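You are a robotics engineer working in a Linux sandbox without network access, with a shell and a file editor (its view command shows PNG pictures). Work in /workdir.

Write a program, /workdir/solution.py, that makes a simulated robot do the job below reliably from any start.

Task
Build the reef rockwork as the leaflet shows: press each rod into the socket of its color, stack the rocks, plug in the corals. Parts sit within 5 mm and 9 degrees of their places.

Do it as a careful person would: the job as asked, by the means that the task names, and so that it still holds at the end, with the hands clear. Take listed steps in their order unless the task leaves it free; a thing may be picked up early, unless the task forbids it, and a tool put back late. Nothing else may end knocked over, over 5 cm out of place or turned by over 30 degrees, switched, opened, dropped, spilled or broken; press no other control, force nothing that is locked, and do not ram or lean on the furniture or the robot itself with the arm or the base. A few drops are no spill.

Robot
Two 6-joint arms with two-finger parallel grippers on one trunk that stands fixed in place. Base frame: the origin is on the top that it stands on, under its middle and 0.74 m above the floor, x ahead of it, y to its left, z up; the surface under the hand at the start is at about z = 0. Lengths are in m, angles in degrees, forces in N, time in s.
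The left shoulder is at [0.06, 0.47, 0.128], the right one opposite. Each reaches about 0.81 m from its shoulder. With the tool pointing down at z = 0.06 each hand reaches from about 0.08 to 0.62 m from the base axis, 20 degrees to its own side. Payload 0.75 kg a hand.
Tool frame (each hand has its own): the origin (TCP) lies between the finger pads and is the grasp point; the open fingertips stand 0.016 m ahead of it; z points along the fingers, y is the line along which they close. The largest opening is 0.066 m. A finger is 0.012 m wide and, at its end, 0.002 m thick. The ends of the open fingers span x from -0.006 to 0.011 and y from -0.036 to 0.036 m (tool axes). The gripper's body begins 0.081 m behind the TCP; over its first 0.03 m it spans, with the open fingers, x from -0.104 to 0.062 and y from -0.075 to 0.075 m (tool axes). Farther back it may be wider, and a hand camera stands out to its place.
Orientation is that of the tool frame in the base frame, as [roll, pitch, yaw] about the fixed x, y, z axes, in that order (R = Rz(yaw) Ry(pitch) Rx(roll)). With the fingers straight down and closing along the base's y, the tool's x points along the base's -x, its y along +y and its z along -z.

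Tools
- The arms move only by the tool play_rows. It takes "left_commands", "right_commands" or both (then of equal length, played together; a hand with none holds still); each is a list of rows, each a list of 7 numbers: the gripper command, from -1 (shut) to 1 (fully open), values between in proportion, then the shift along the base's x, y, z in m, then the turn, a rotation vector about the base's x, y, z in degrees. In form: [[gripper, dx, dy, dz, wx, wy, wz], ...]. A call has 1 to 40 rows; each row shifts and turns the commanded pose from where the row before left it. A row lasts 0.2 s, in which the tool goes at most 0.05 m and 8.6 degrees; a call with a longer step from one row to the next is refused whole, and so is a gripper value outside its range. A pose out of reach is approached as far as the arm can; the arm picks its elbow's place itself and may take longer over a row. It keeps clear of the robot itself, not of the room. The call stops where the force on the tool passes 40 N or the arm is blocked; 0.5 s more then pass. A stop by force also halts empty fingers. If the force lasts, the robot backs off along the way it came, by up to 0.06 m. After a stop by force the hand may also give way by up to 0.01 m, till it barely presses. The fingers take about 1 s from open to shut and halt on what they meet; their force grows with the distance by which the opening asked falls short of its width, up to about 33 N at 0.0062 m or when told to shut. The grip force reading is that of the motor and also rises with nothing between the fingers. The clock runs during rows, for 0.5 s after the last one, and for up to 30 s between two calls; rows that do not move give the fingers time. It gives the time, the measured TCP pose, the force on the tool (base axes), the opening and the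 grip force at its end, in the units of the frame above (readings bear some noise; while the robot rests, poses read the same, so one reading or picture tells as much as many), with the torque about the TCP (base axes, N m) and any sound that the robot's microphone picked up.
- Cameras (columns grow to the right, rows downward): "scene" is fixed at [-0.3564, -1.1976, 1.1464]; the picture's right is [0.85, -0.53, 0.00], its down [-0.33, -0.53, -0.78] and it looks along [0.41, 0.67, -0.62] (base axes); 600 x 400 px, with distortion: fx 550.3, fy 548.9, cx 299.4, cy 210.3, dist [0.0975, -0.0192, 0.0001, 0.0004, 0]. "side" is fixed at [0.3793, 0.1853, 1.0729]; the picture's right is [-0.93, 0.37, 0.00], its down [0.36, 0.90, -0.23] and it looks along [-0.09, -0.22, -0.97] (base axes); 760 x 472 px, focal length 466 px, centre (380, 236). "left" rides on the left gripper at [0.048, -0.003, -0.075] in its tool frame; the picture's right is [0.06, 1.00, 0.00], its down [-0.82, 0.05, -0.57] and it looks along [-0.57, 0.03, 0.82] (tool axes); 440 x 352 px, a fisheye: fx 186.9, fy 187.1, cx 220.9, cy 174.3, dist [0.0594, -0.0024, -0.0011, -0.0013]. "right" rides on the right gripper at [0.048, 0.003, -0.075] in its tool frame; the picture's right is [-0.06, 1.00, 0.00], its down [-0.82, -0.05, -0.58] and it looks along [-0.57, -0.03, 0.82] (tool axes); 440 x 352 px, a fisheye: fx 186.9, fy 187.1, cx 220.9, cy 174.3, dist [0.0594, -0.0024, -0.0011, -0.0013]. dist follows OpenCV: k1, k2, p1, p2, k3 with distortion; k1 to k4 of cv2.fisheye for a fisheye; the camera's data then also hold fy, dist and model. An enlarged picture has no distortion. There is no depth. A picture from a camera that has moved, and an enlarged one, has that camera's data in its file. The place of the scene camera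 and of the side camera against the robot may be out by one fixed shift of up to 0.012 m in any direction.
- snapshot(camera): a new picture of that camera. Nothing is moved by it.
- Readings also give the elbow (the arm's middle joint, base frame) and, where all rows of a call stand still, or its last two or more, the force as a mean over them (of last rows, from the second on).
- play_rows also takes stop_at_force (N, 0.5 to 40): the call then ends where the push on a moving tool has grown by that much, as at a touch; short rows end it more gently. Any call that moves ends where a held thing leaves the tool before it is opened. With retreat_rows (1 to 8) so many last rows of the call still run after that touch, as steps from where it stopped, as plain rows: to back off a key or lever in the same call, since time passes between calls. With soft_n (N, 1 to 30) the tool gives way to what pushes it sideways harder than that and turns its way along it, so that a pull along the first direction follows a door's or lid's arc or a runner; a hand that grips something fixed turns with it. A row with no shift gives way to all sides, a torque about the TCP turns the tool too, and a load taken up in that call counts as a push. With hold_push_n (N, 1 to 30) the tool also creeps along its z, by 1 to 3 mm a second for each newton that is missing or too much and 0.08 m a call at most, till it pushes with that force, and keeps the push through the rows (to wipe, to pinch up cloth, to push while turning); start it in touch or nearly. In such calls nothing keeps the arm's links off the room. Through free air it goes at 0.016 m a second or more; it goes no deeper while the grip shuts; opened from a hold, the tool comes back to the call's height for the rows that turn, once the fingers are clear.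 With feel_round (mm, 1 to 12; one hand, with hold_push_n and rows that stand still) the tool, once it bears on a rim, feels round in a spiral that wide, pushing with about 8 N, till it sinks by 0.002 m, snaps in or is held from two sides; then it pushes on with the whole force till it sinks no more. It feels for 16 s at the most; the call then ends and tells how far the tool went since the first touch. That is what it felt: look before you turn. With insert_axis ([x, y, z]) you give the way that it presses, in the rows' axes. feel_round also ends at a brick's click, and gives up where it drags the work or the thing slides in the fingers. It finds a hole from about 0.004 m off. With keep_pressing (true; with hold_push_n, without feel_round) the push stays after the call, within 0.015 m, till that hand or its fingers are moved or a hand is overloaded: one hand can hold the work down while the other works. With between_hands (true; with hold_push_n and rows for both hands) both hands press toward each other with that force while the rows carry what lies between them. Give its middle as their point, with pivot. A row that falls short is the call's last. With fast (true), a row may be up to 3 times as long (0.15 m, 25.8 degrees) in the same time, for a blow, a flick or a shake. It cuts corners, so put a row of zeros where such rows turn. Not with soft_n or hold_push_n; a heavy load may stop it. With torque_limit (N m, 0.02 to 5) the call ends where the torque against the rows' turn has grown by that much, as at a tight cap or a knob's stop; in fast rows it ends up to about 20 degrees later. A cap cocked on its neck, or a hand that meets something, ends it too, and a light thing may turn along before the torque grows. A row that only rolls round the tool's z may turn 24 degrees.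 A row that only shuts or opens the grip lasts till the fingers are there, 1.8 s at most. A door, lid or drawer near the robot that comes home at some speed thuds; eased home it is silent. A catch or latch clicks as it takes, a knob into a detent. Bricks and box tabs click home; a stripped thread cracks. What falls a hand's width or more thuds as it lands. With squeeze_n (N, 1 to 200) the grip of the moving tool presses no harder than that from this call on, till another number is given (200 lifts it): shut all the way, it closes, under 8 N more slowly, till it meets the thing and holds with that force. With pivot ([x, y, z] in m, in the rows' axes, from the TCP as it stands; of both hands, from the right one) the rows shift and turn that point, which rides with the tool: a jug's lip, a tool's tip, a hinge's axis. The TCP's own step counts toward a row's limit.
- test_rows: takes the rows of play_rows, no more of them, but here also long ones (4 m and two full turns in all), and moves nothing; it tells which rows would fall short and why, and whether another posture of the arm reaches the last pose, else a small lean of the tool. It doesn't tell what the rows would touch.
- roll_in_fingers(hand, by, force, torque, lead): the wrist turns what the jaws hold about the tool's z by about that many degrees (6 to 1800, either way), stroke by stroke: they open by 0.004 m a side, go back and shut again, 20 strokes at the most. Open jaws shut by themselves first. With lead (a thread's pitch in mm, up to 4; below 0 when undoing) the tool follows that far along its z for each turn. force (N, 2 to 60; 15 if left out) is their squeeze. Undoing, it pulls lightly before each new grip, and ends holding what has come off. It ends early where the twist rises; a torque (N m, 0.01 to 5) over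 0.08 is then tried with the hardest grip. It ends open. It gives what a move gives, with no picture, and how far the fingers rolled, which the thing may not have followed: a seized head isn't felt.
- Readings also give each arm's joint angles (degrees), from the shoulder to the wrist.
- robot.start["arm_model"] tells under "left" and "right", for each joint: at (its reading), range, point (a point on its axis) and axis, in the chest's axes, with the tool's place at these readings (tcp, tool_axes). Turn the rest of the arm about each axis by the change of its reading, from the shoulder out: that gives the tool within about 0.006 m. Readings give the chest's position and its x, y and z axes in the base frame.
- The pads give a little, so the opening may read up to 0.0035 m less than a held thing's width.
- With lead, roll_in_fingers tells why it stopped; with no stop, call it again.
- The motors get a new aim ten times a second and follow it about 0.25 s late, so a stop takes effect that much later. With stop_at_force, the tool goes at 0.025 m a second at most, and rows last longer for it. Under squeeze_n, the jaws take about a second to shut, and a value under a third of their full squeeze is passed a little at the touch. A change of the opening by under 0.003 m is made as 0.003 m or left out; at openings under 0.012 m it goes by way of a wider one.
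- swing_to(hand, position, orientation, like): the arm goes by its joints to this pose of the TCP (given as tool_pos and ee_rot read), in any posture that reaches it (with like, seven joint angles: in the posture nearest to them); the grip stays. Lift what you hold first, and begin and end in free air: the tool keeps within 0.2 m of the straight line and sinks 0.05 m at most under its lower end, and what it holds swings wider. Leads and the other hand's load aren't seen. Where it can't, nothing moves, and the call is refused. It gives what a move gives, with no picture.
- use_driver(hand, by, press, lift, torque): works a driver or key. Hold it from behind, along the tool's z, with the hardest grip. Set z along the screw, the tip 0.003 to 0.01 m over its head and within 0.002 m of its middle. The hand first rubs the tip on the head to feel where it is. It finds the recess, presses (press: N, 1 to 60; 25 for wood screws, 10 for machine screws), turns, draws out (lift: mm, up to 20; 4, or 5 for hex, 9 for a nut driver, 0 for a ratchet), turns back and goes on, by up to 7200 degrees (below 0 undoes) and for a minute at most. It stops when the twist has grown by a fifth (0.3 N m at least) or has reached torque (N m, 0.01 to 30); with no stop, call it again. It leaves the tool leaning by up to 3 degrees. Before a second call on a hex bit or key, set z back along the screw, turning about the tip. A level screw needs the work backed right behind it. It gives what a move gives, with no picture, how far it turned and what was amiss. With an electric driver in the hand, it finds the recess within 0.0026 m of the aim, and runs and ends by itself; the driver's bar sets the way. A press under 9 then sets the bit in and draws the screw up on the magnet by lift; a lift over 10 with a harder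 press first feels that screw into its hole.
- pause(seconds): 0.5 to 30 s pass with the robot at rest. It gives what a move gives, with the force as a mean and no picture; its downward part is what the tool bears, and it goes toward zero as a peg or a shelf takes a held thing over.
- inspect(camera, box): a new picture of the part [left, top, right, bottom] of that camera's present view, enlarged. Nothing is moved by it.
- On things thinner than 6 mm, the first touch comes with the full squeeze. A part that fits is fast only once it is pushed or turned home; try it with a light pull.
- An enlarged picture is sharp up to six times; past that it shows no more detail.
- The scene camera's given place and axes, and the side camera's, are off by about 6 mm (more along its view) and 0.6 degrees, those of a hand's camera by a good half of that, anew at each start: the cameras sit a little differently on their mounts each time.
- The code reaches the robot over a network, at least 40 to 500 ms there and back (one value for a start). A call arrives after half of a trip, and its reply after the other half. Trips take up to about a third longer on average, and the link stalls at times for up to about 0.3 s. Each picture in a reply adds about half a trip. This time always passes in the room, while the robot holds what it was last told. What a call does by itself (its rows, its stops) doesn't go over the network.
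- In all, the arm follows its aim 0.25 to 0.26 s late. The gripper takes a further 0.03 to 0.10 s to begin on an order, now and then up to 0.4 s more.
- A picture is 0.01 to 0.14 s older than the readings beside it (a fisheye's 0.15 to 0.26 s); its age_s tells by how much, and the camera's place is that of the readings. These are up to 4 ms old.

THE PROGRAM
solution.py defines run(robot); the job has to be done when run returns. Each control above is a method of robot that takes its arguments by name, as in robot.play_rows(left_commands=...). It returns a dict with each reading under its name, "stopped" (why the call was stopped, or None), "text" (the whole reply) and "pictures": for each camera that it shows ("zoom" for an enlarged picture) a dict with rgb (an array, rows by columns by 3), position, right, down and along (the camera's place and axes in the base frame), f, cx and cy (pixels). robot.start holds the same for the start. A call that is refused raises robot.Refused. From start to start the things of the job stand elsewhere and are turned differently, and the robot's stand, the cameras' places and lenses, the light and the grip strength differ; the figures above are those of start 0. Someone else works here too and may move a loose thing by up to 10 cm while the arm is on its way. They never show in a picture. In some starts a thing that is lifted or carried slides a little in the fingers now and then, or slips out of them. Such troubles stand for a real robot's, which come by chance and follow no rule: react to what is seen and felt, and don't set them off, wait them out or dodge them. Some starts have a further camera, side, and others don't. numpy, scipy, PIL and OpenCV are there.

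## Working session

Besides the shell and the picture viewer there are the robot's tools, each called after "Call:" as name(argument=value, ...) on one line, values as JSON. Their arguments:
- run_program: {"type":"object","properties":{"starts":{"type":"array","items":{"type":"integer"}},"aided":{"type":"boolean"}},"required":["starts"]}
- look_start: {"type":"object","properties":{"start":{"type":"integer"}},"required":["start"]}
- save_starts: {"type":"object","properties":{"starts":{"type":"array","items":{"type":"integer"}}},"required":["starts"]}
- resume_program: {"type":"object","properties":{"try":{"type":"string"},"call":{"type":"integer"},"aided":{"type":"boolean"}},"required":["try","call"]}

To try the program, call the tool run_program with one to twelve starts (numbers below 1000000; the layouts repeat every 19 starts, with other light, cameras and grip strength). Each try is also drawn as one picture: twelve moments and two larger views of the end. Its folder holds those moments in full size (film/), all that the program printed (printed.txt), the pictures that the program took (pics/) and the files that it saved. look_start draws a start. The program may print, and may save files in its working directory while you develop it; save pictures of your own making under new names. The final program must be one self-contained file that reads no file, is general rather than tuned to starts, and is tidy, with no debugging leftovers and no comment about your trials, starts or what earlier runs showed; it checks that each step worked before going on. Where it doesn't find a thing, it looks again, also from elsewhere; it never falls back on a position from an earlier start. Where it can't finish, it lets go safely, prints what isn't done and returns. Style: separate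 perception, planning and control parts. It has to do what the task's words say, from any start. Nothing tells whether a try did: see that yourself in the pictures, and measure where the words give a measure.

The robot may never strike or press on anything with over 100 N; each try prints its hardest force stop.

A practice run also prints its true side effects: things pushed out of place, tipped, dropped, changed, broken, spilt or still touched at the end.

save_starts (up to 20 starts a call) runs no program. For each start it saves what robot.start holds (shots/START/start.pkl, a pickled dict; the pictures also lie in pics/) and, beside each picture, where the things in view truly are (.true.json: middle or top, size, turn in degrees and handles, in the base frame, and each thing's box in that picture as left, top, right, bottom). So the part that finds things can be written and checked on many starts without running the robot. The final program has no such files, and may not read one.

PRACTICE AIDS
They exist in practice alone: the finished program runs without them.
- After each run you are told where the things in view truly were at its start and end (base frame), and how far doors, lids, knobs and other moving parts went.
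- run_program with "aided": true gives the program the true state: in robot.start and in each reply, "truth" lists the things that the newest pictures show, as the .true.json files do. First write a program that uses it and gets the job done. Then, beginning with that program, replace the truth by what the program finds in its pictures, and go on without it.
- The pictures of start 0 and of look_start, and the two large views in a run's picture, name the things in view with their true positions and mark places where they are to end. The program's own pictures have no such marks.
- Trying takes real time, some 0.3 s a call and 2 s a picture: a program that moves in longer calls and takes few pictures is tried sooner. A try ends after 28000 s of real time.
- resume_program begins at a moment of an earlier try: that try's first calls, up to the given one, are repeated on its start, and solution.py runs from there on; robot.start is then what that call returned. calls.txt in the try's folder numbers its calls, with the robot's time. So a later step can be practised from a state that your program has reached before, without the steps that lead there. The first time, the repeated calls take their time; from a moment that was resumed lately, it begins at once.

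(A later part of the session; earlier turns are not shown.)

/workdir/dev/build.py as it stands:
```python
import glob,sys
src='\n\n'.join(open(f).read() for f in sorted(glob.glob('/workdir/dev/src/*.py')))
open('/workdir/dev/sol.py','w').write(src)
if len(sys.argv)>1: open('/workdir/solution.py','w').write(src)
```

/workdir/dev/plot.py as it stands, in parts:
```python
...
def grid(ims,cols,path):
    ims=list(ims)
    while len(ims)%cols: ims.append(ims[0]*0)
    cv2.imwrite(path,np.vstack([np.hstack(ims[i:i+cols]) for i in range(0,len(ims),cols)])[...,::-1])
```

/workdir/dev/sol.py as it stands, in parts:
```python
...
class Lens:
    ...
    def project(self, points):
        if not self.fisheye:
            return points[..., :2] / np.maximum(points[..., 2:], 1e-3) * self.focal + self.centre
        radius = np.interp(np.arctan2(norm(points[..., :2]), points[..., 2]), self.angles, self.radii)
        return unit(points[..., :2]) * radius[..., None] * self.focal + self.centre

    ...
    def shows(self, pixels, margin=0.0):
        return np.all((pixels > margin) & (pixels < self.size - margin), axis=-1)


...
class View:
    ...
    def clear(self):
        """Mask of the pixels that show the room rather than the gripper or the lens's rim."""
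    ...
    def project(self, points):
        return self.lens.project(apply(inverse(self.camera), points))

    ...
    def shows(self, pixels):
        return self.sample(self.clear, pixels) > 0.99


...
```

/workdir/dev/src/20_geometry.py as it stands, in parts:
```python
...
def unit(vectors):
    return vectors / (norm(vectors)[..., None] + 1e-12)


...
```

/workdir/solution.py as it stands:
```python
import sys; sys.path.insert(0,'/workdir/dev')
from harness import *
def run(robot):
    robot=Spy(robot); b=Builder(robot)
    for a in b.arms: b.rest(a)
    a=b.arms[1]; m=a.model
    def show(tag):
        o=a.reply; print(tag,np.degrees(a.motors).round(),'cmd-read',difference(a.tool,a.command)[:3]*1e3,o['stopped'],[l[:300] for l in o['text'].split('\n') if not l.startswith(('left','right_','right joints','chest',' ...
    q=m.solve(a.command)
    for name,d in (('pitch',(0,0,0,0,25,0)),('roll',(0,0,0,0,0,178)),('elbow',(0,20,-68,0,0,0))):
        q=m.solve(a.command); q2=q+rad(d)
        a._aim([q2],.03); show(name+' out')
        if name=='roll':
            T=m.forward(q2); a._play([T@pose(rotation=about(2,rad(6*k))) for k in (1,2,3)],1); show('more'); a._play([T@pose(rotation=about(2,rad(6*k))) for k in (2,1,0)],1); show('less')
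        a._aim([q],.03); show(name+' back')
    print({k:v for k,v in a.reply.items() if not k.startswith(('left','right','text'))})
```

View /tmp/a.png

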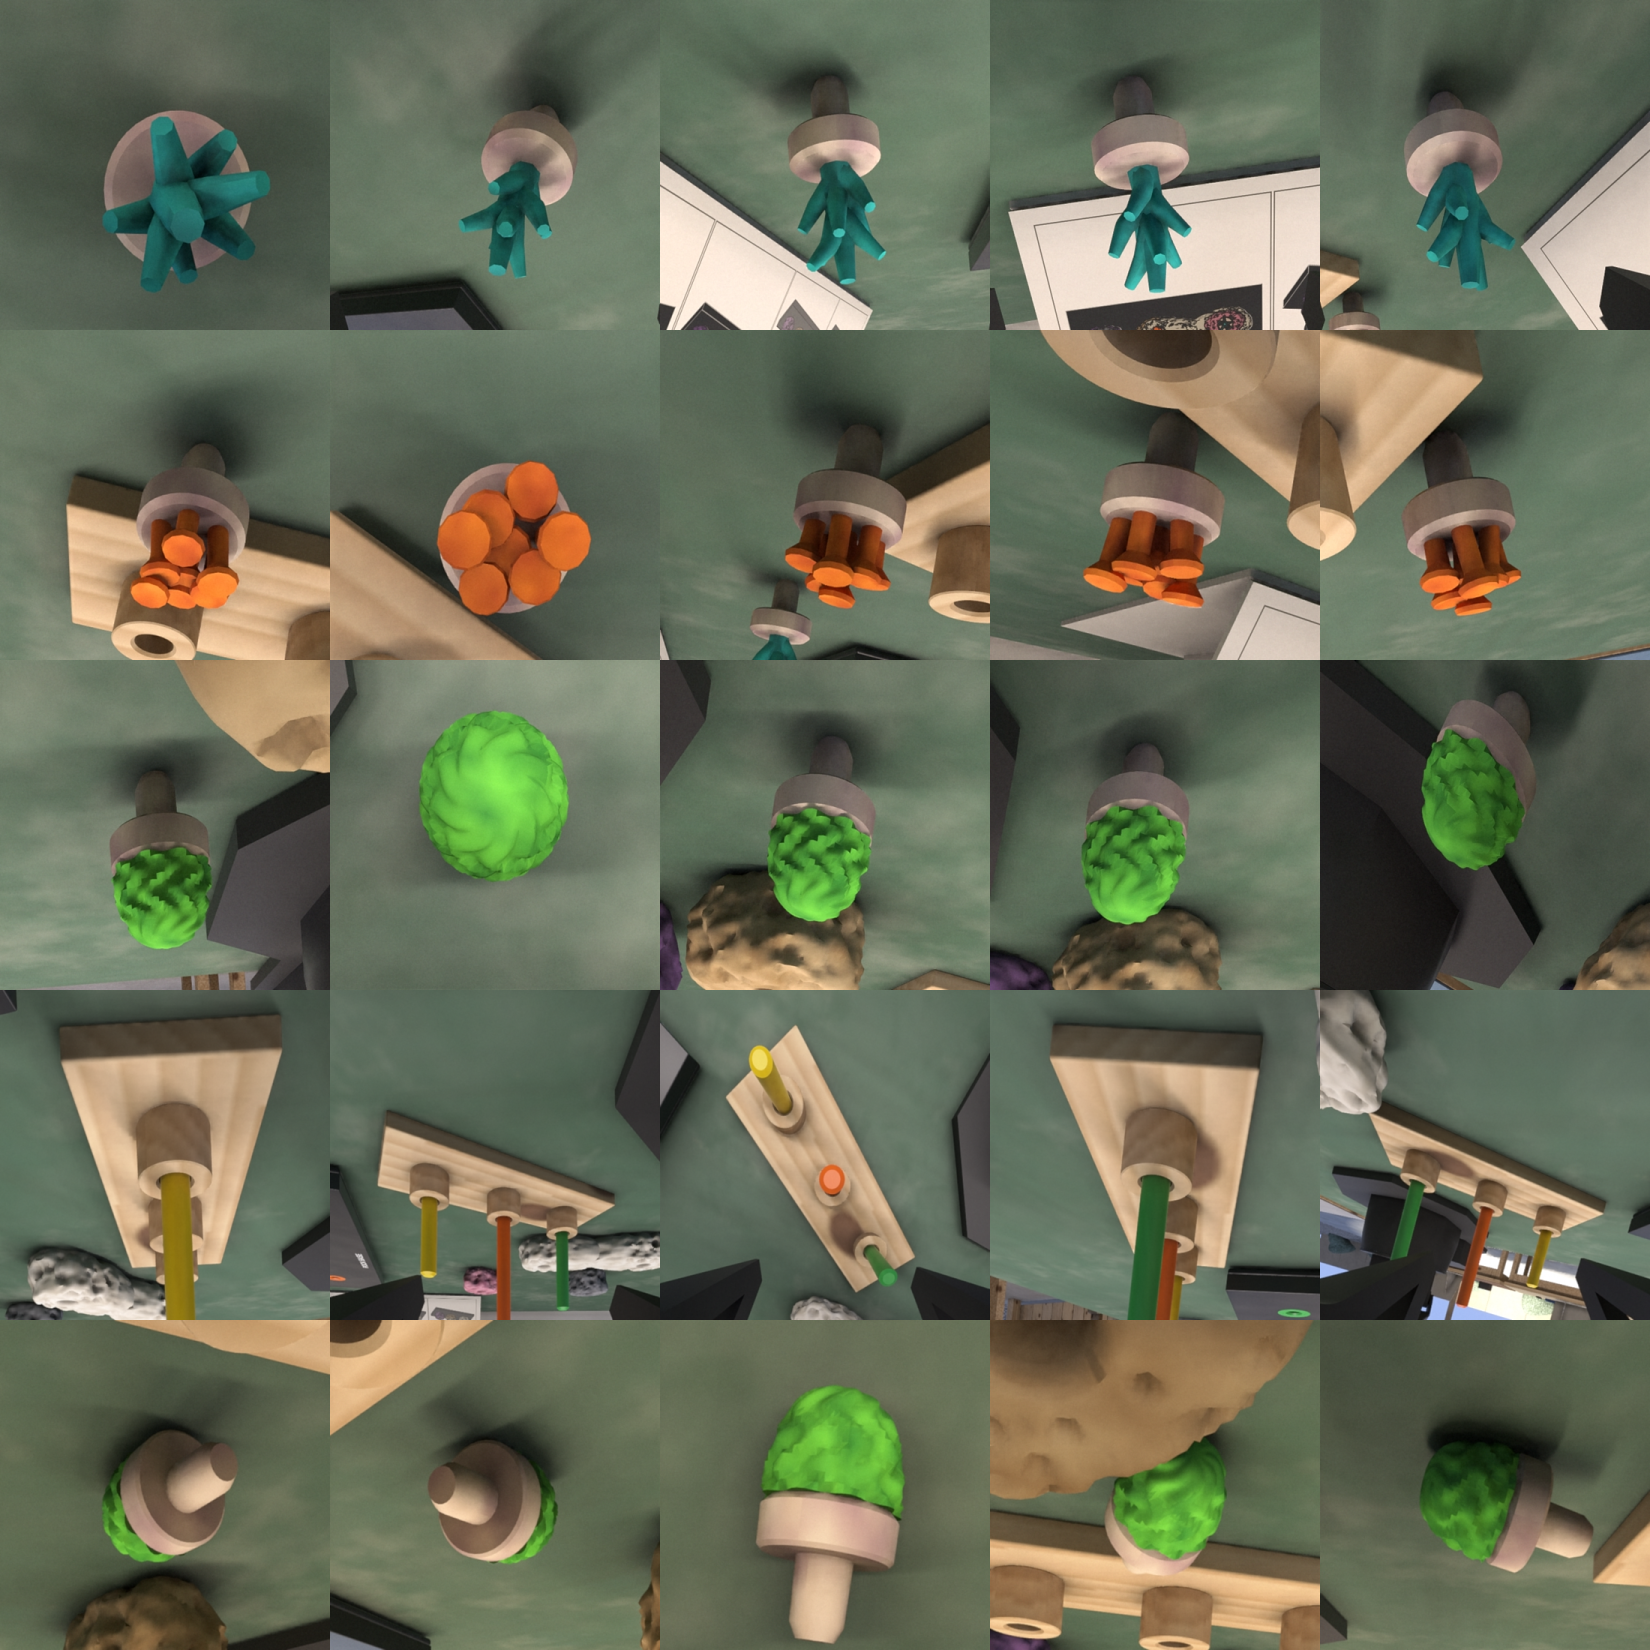

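View /tmp/b.png

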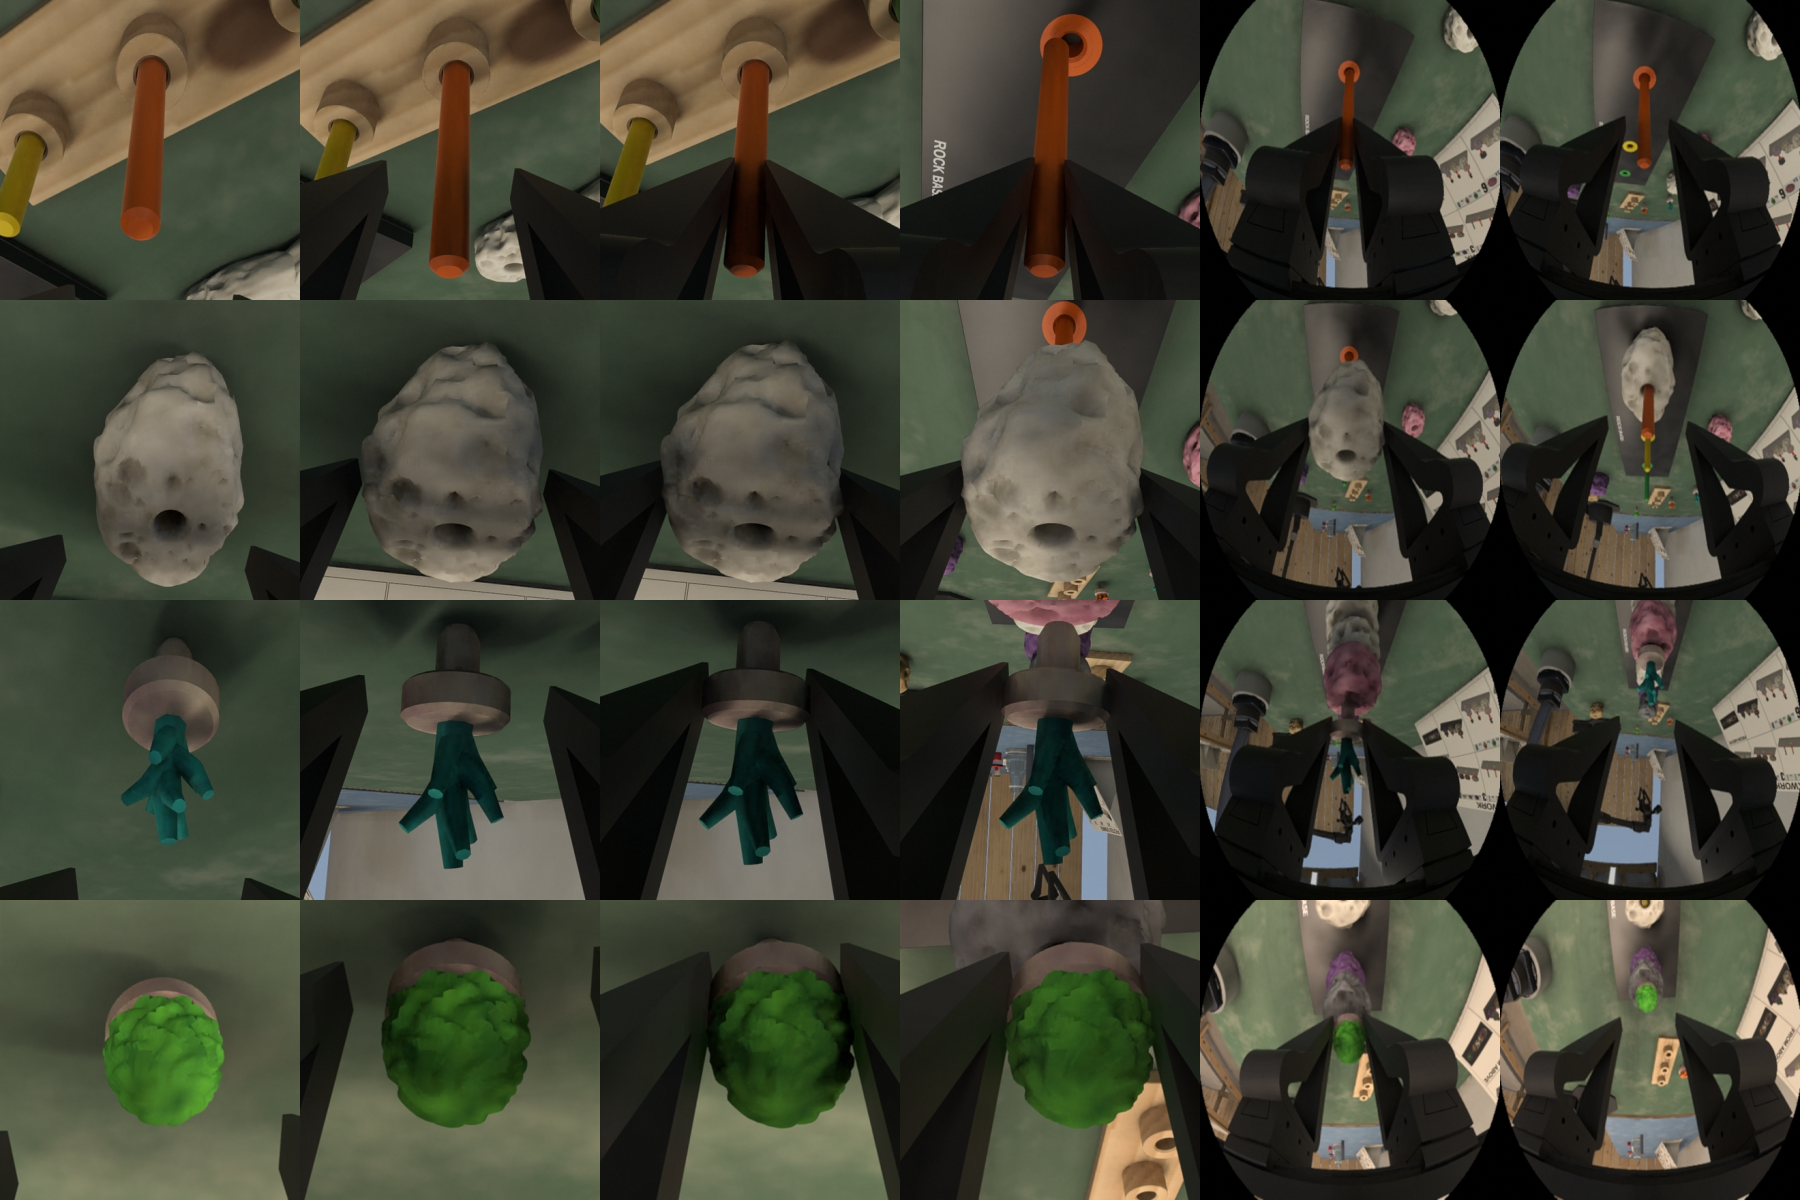

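```bash
cd /workdir/dev; python3 build.py; cat > t.py <<'E'
from harness import *
from plot import grid
L=pickle.load(open('/workdir/runs/017_start38/log.pkl','rb'))
V=L['survey']
grid([np.where(v.clear[...,None]>0,v.rgb,v.rgb//2+np.uint8([60,0,0])) for v in V],4,'/tmp/a.png')
P=np.stack(np.meshgrid(np.arange(-.1,.8,.005),np.arange(-.75,.75,.005),[0.02],indexing='ij'),-1)[:,:,0]
c=sum(v.shows(v.project(P))*(unit(v.eye-P)[...,2]>.65) for v in V)
for x in range(0,180,10): print('%.2f'%(x*.005-.1),''.join('%2d'%k for k in c[x,::-10]))
E
python3 t.py
```

```text
-0.10  0 0 0 0 0 0 0 1 1 1 1 1 2 2 2 2 2 3 1 1 1 1 1 0 0 0 0 0 0 0
-0.05  0 0 0 0 0 0 0 1 1 1 2 2 2 3 2 2 2 2 1 1 1 1 1 0 0 0 0 0 0 0
0.00  0 0 0 0 0 0 0 1 1 2 2 2 1 3 3 3 3 4 3 3 3 1 1 0 0 0 0 0 0 1
0.05  1 1 0 0 0 0 0 1 2 2 3 3 5 5 5 6 5 6 5 3 3 2 2 1 0 0 0 1 1 1
0.10  1 1 1 1 1 0 0 2 2 2 3 4 5 6 8 8 6 6 5 3 3 2 2 2 0 1 1 1 1 1
0.15  1 1 1 1 1 2 2 3 3 3 4 4 5 7 8 7 7 6 6 4 4 3 3 3 2 2 2 1 1 1
0.20  1 1 2 2 2 2 3 3 3 3 4 5 7 6 6 6 6 7 6 4 4 3 3 3 3 2 2 2 2 1
0.25  1 1 2 2 2 2 3 3 3 3 4 3 6 5 6 6 6 5 5 3 4 3 3 3 3 3 2 2 2 2
0.30  1 2 2 2 2 2 3 3 3 3 3 4 3 4 5 5 6 4 3 2 3 3 3 3 3 3 2 2 2 2
0.35  0 1 1 2 2 2 3 3 3 3 3 4 4 4 5 4 4 5 3 3 4 3 3 3 3 3 2 2 2 1
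0.40  0 1 1 2 2 2 3 1 2 5 5 5 5 4 4 4 4 5 5 4 5 4 3 2 3 3 3 3 3 1
0.45  0 2 3 3 3 3 3 2 3 4 4 5 5 5 5 5 4 5 6 4 5 4 3 2 2 2 3 3 3 3
0.50  1 1 3 3 3 2 2 1 2 4 4 4 4 4 3 2 4 4 5 3 4 4 4 1 1 2 2 3 3 2
0.55  1 2 2 3 2 2 2 1 1 3 3 3 3 4 1 2 2 4 3 3 3 3 3 1 1 2 2 2 2 2
0.60  1 2 2 2 2 2 2 1 2 2 3 3 3 2 1 0 1 2 3 3 3 3 2 1 1 2 2 2 2 2
0.65  1 2 2 2 2 2 2 1 1 1 2 1 2 1 0 0 0 0 2 3 3 2 1 1 1 2 2 2 2 2
0.70  0 1 1 0 1 2 2 1 1 1 0 0 0 0 0 0 0 0 0 0 0 0 1 1 1 2 2 1 0 0
0.75  0 0 0 0 0 1 1 1 1 1 0 0 0 0 0 0 0 0 0 0 0 1 1 1 1 1 1 0 0 0
```

View /tmp/a.png

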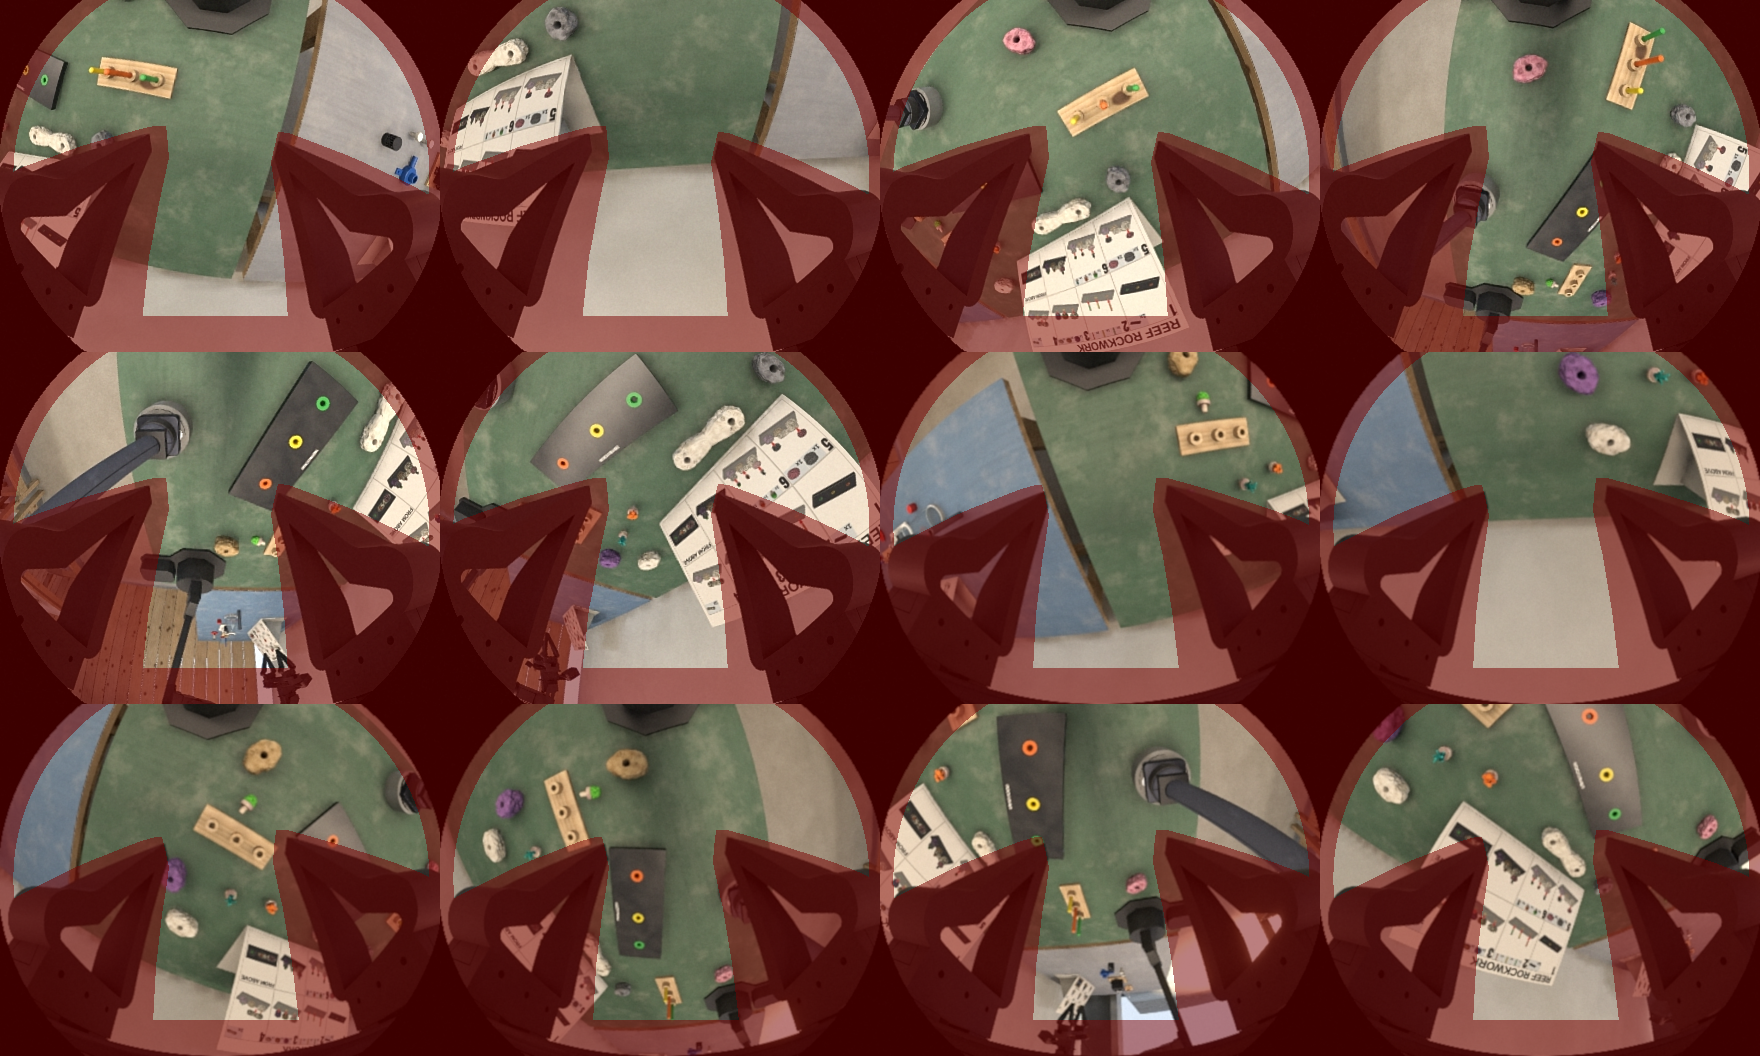

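```bash
cd /workdir/dev; cat > t.py <<'E'
from harness import *
from plot import grid
ims=[]
for r in ('017_start82','017_start38','019_start61'):
    L=pickle.load(open(f'/workdir/runs/{r}/log.pkl','rb'))
    V=[d['view'] for d in L['views'] if d['part']=='holder'][-3:]
    ims+=[cv2.resize(v.rgb,(330,330),interpolation=cv2.INTER_AREA) for v in V]
    if r=='017_start82':
        V=[d['view'] for d in L['views'] if d['part']=='orange polyp coral'][3:4]
    else: V=[d['view'] for d in L['views'] if d['part']=='holder'][-4:-3]
    ims+=[cv2.resize(v.rgb,(330,330),interpolation=cv2.INTER_AREA) for v in V]
grid(ims,4,'/tmp/a.png')
E
python3 t.py
```

```text
(no output)
```

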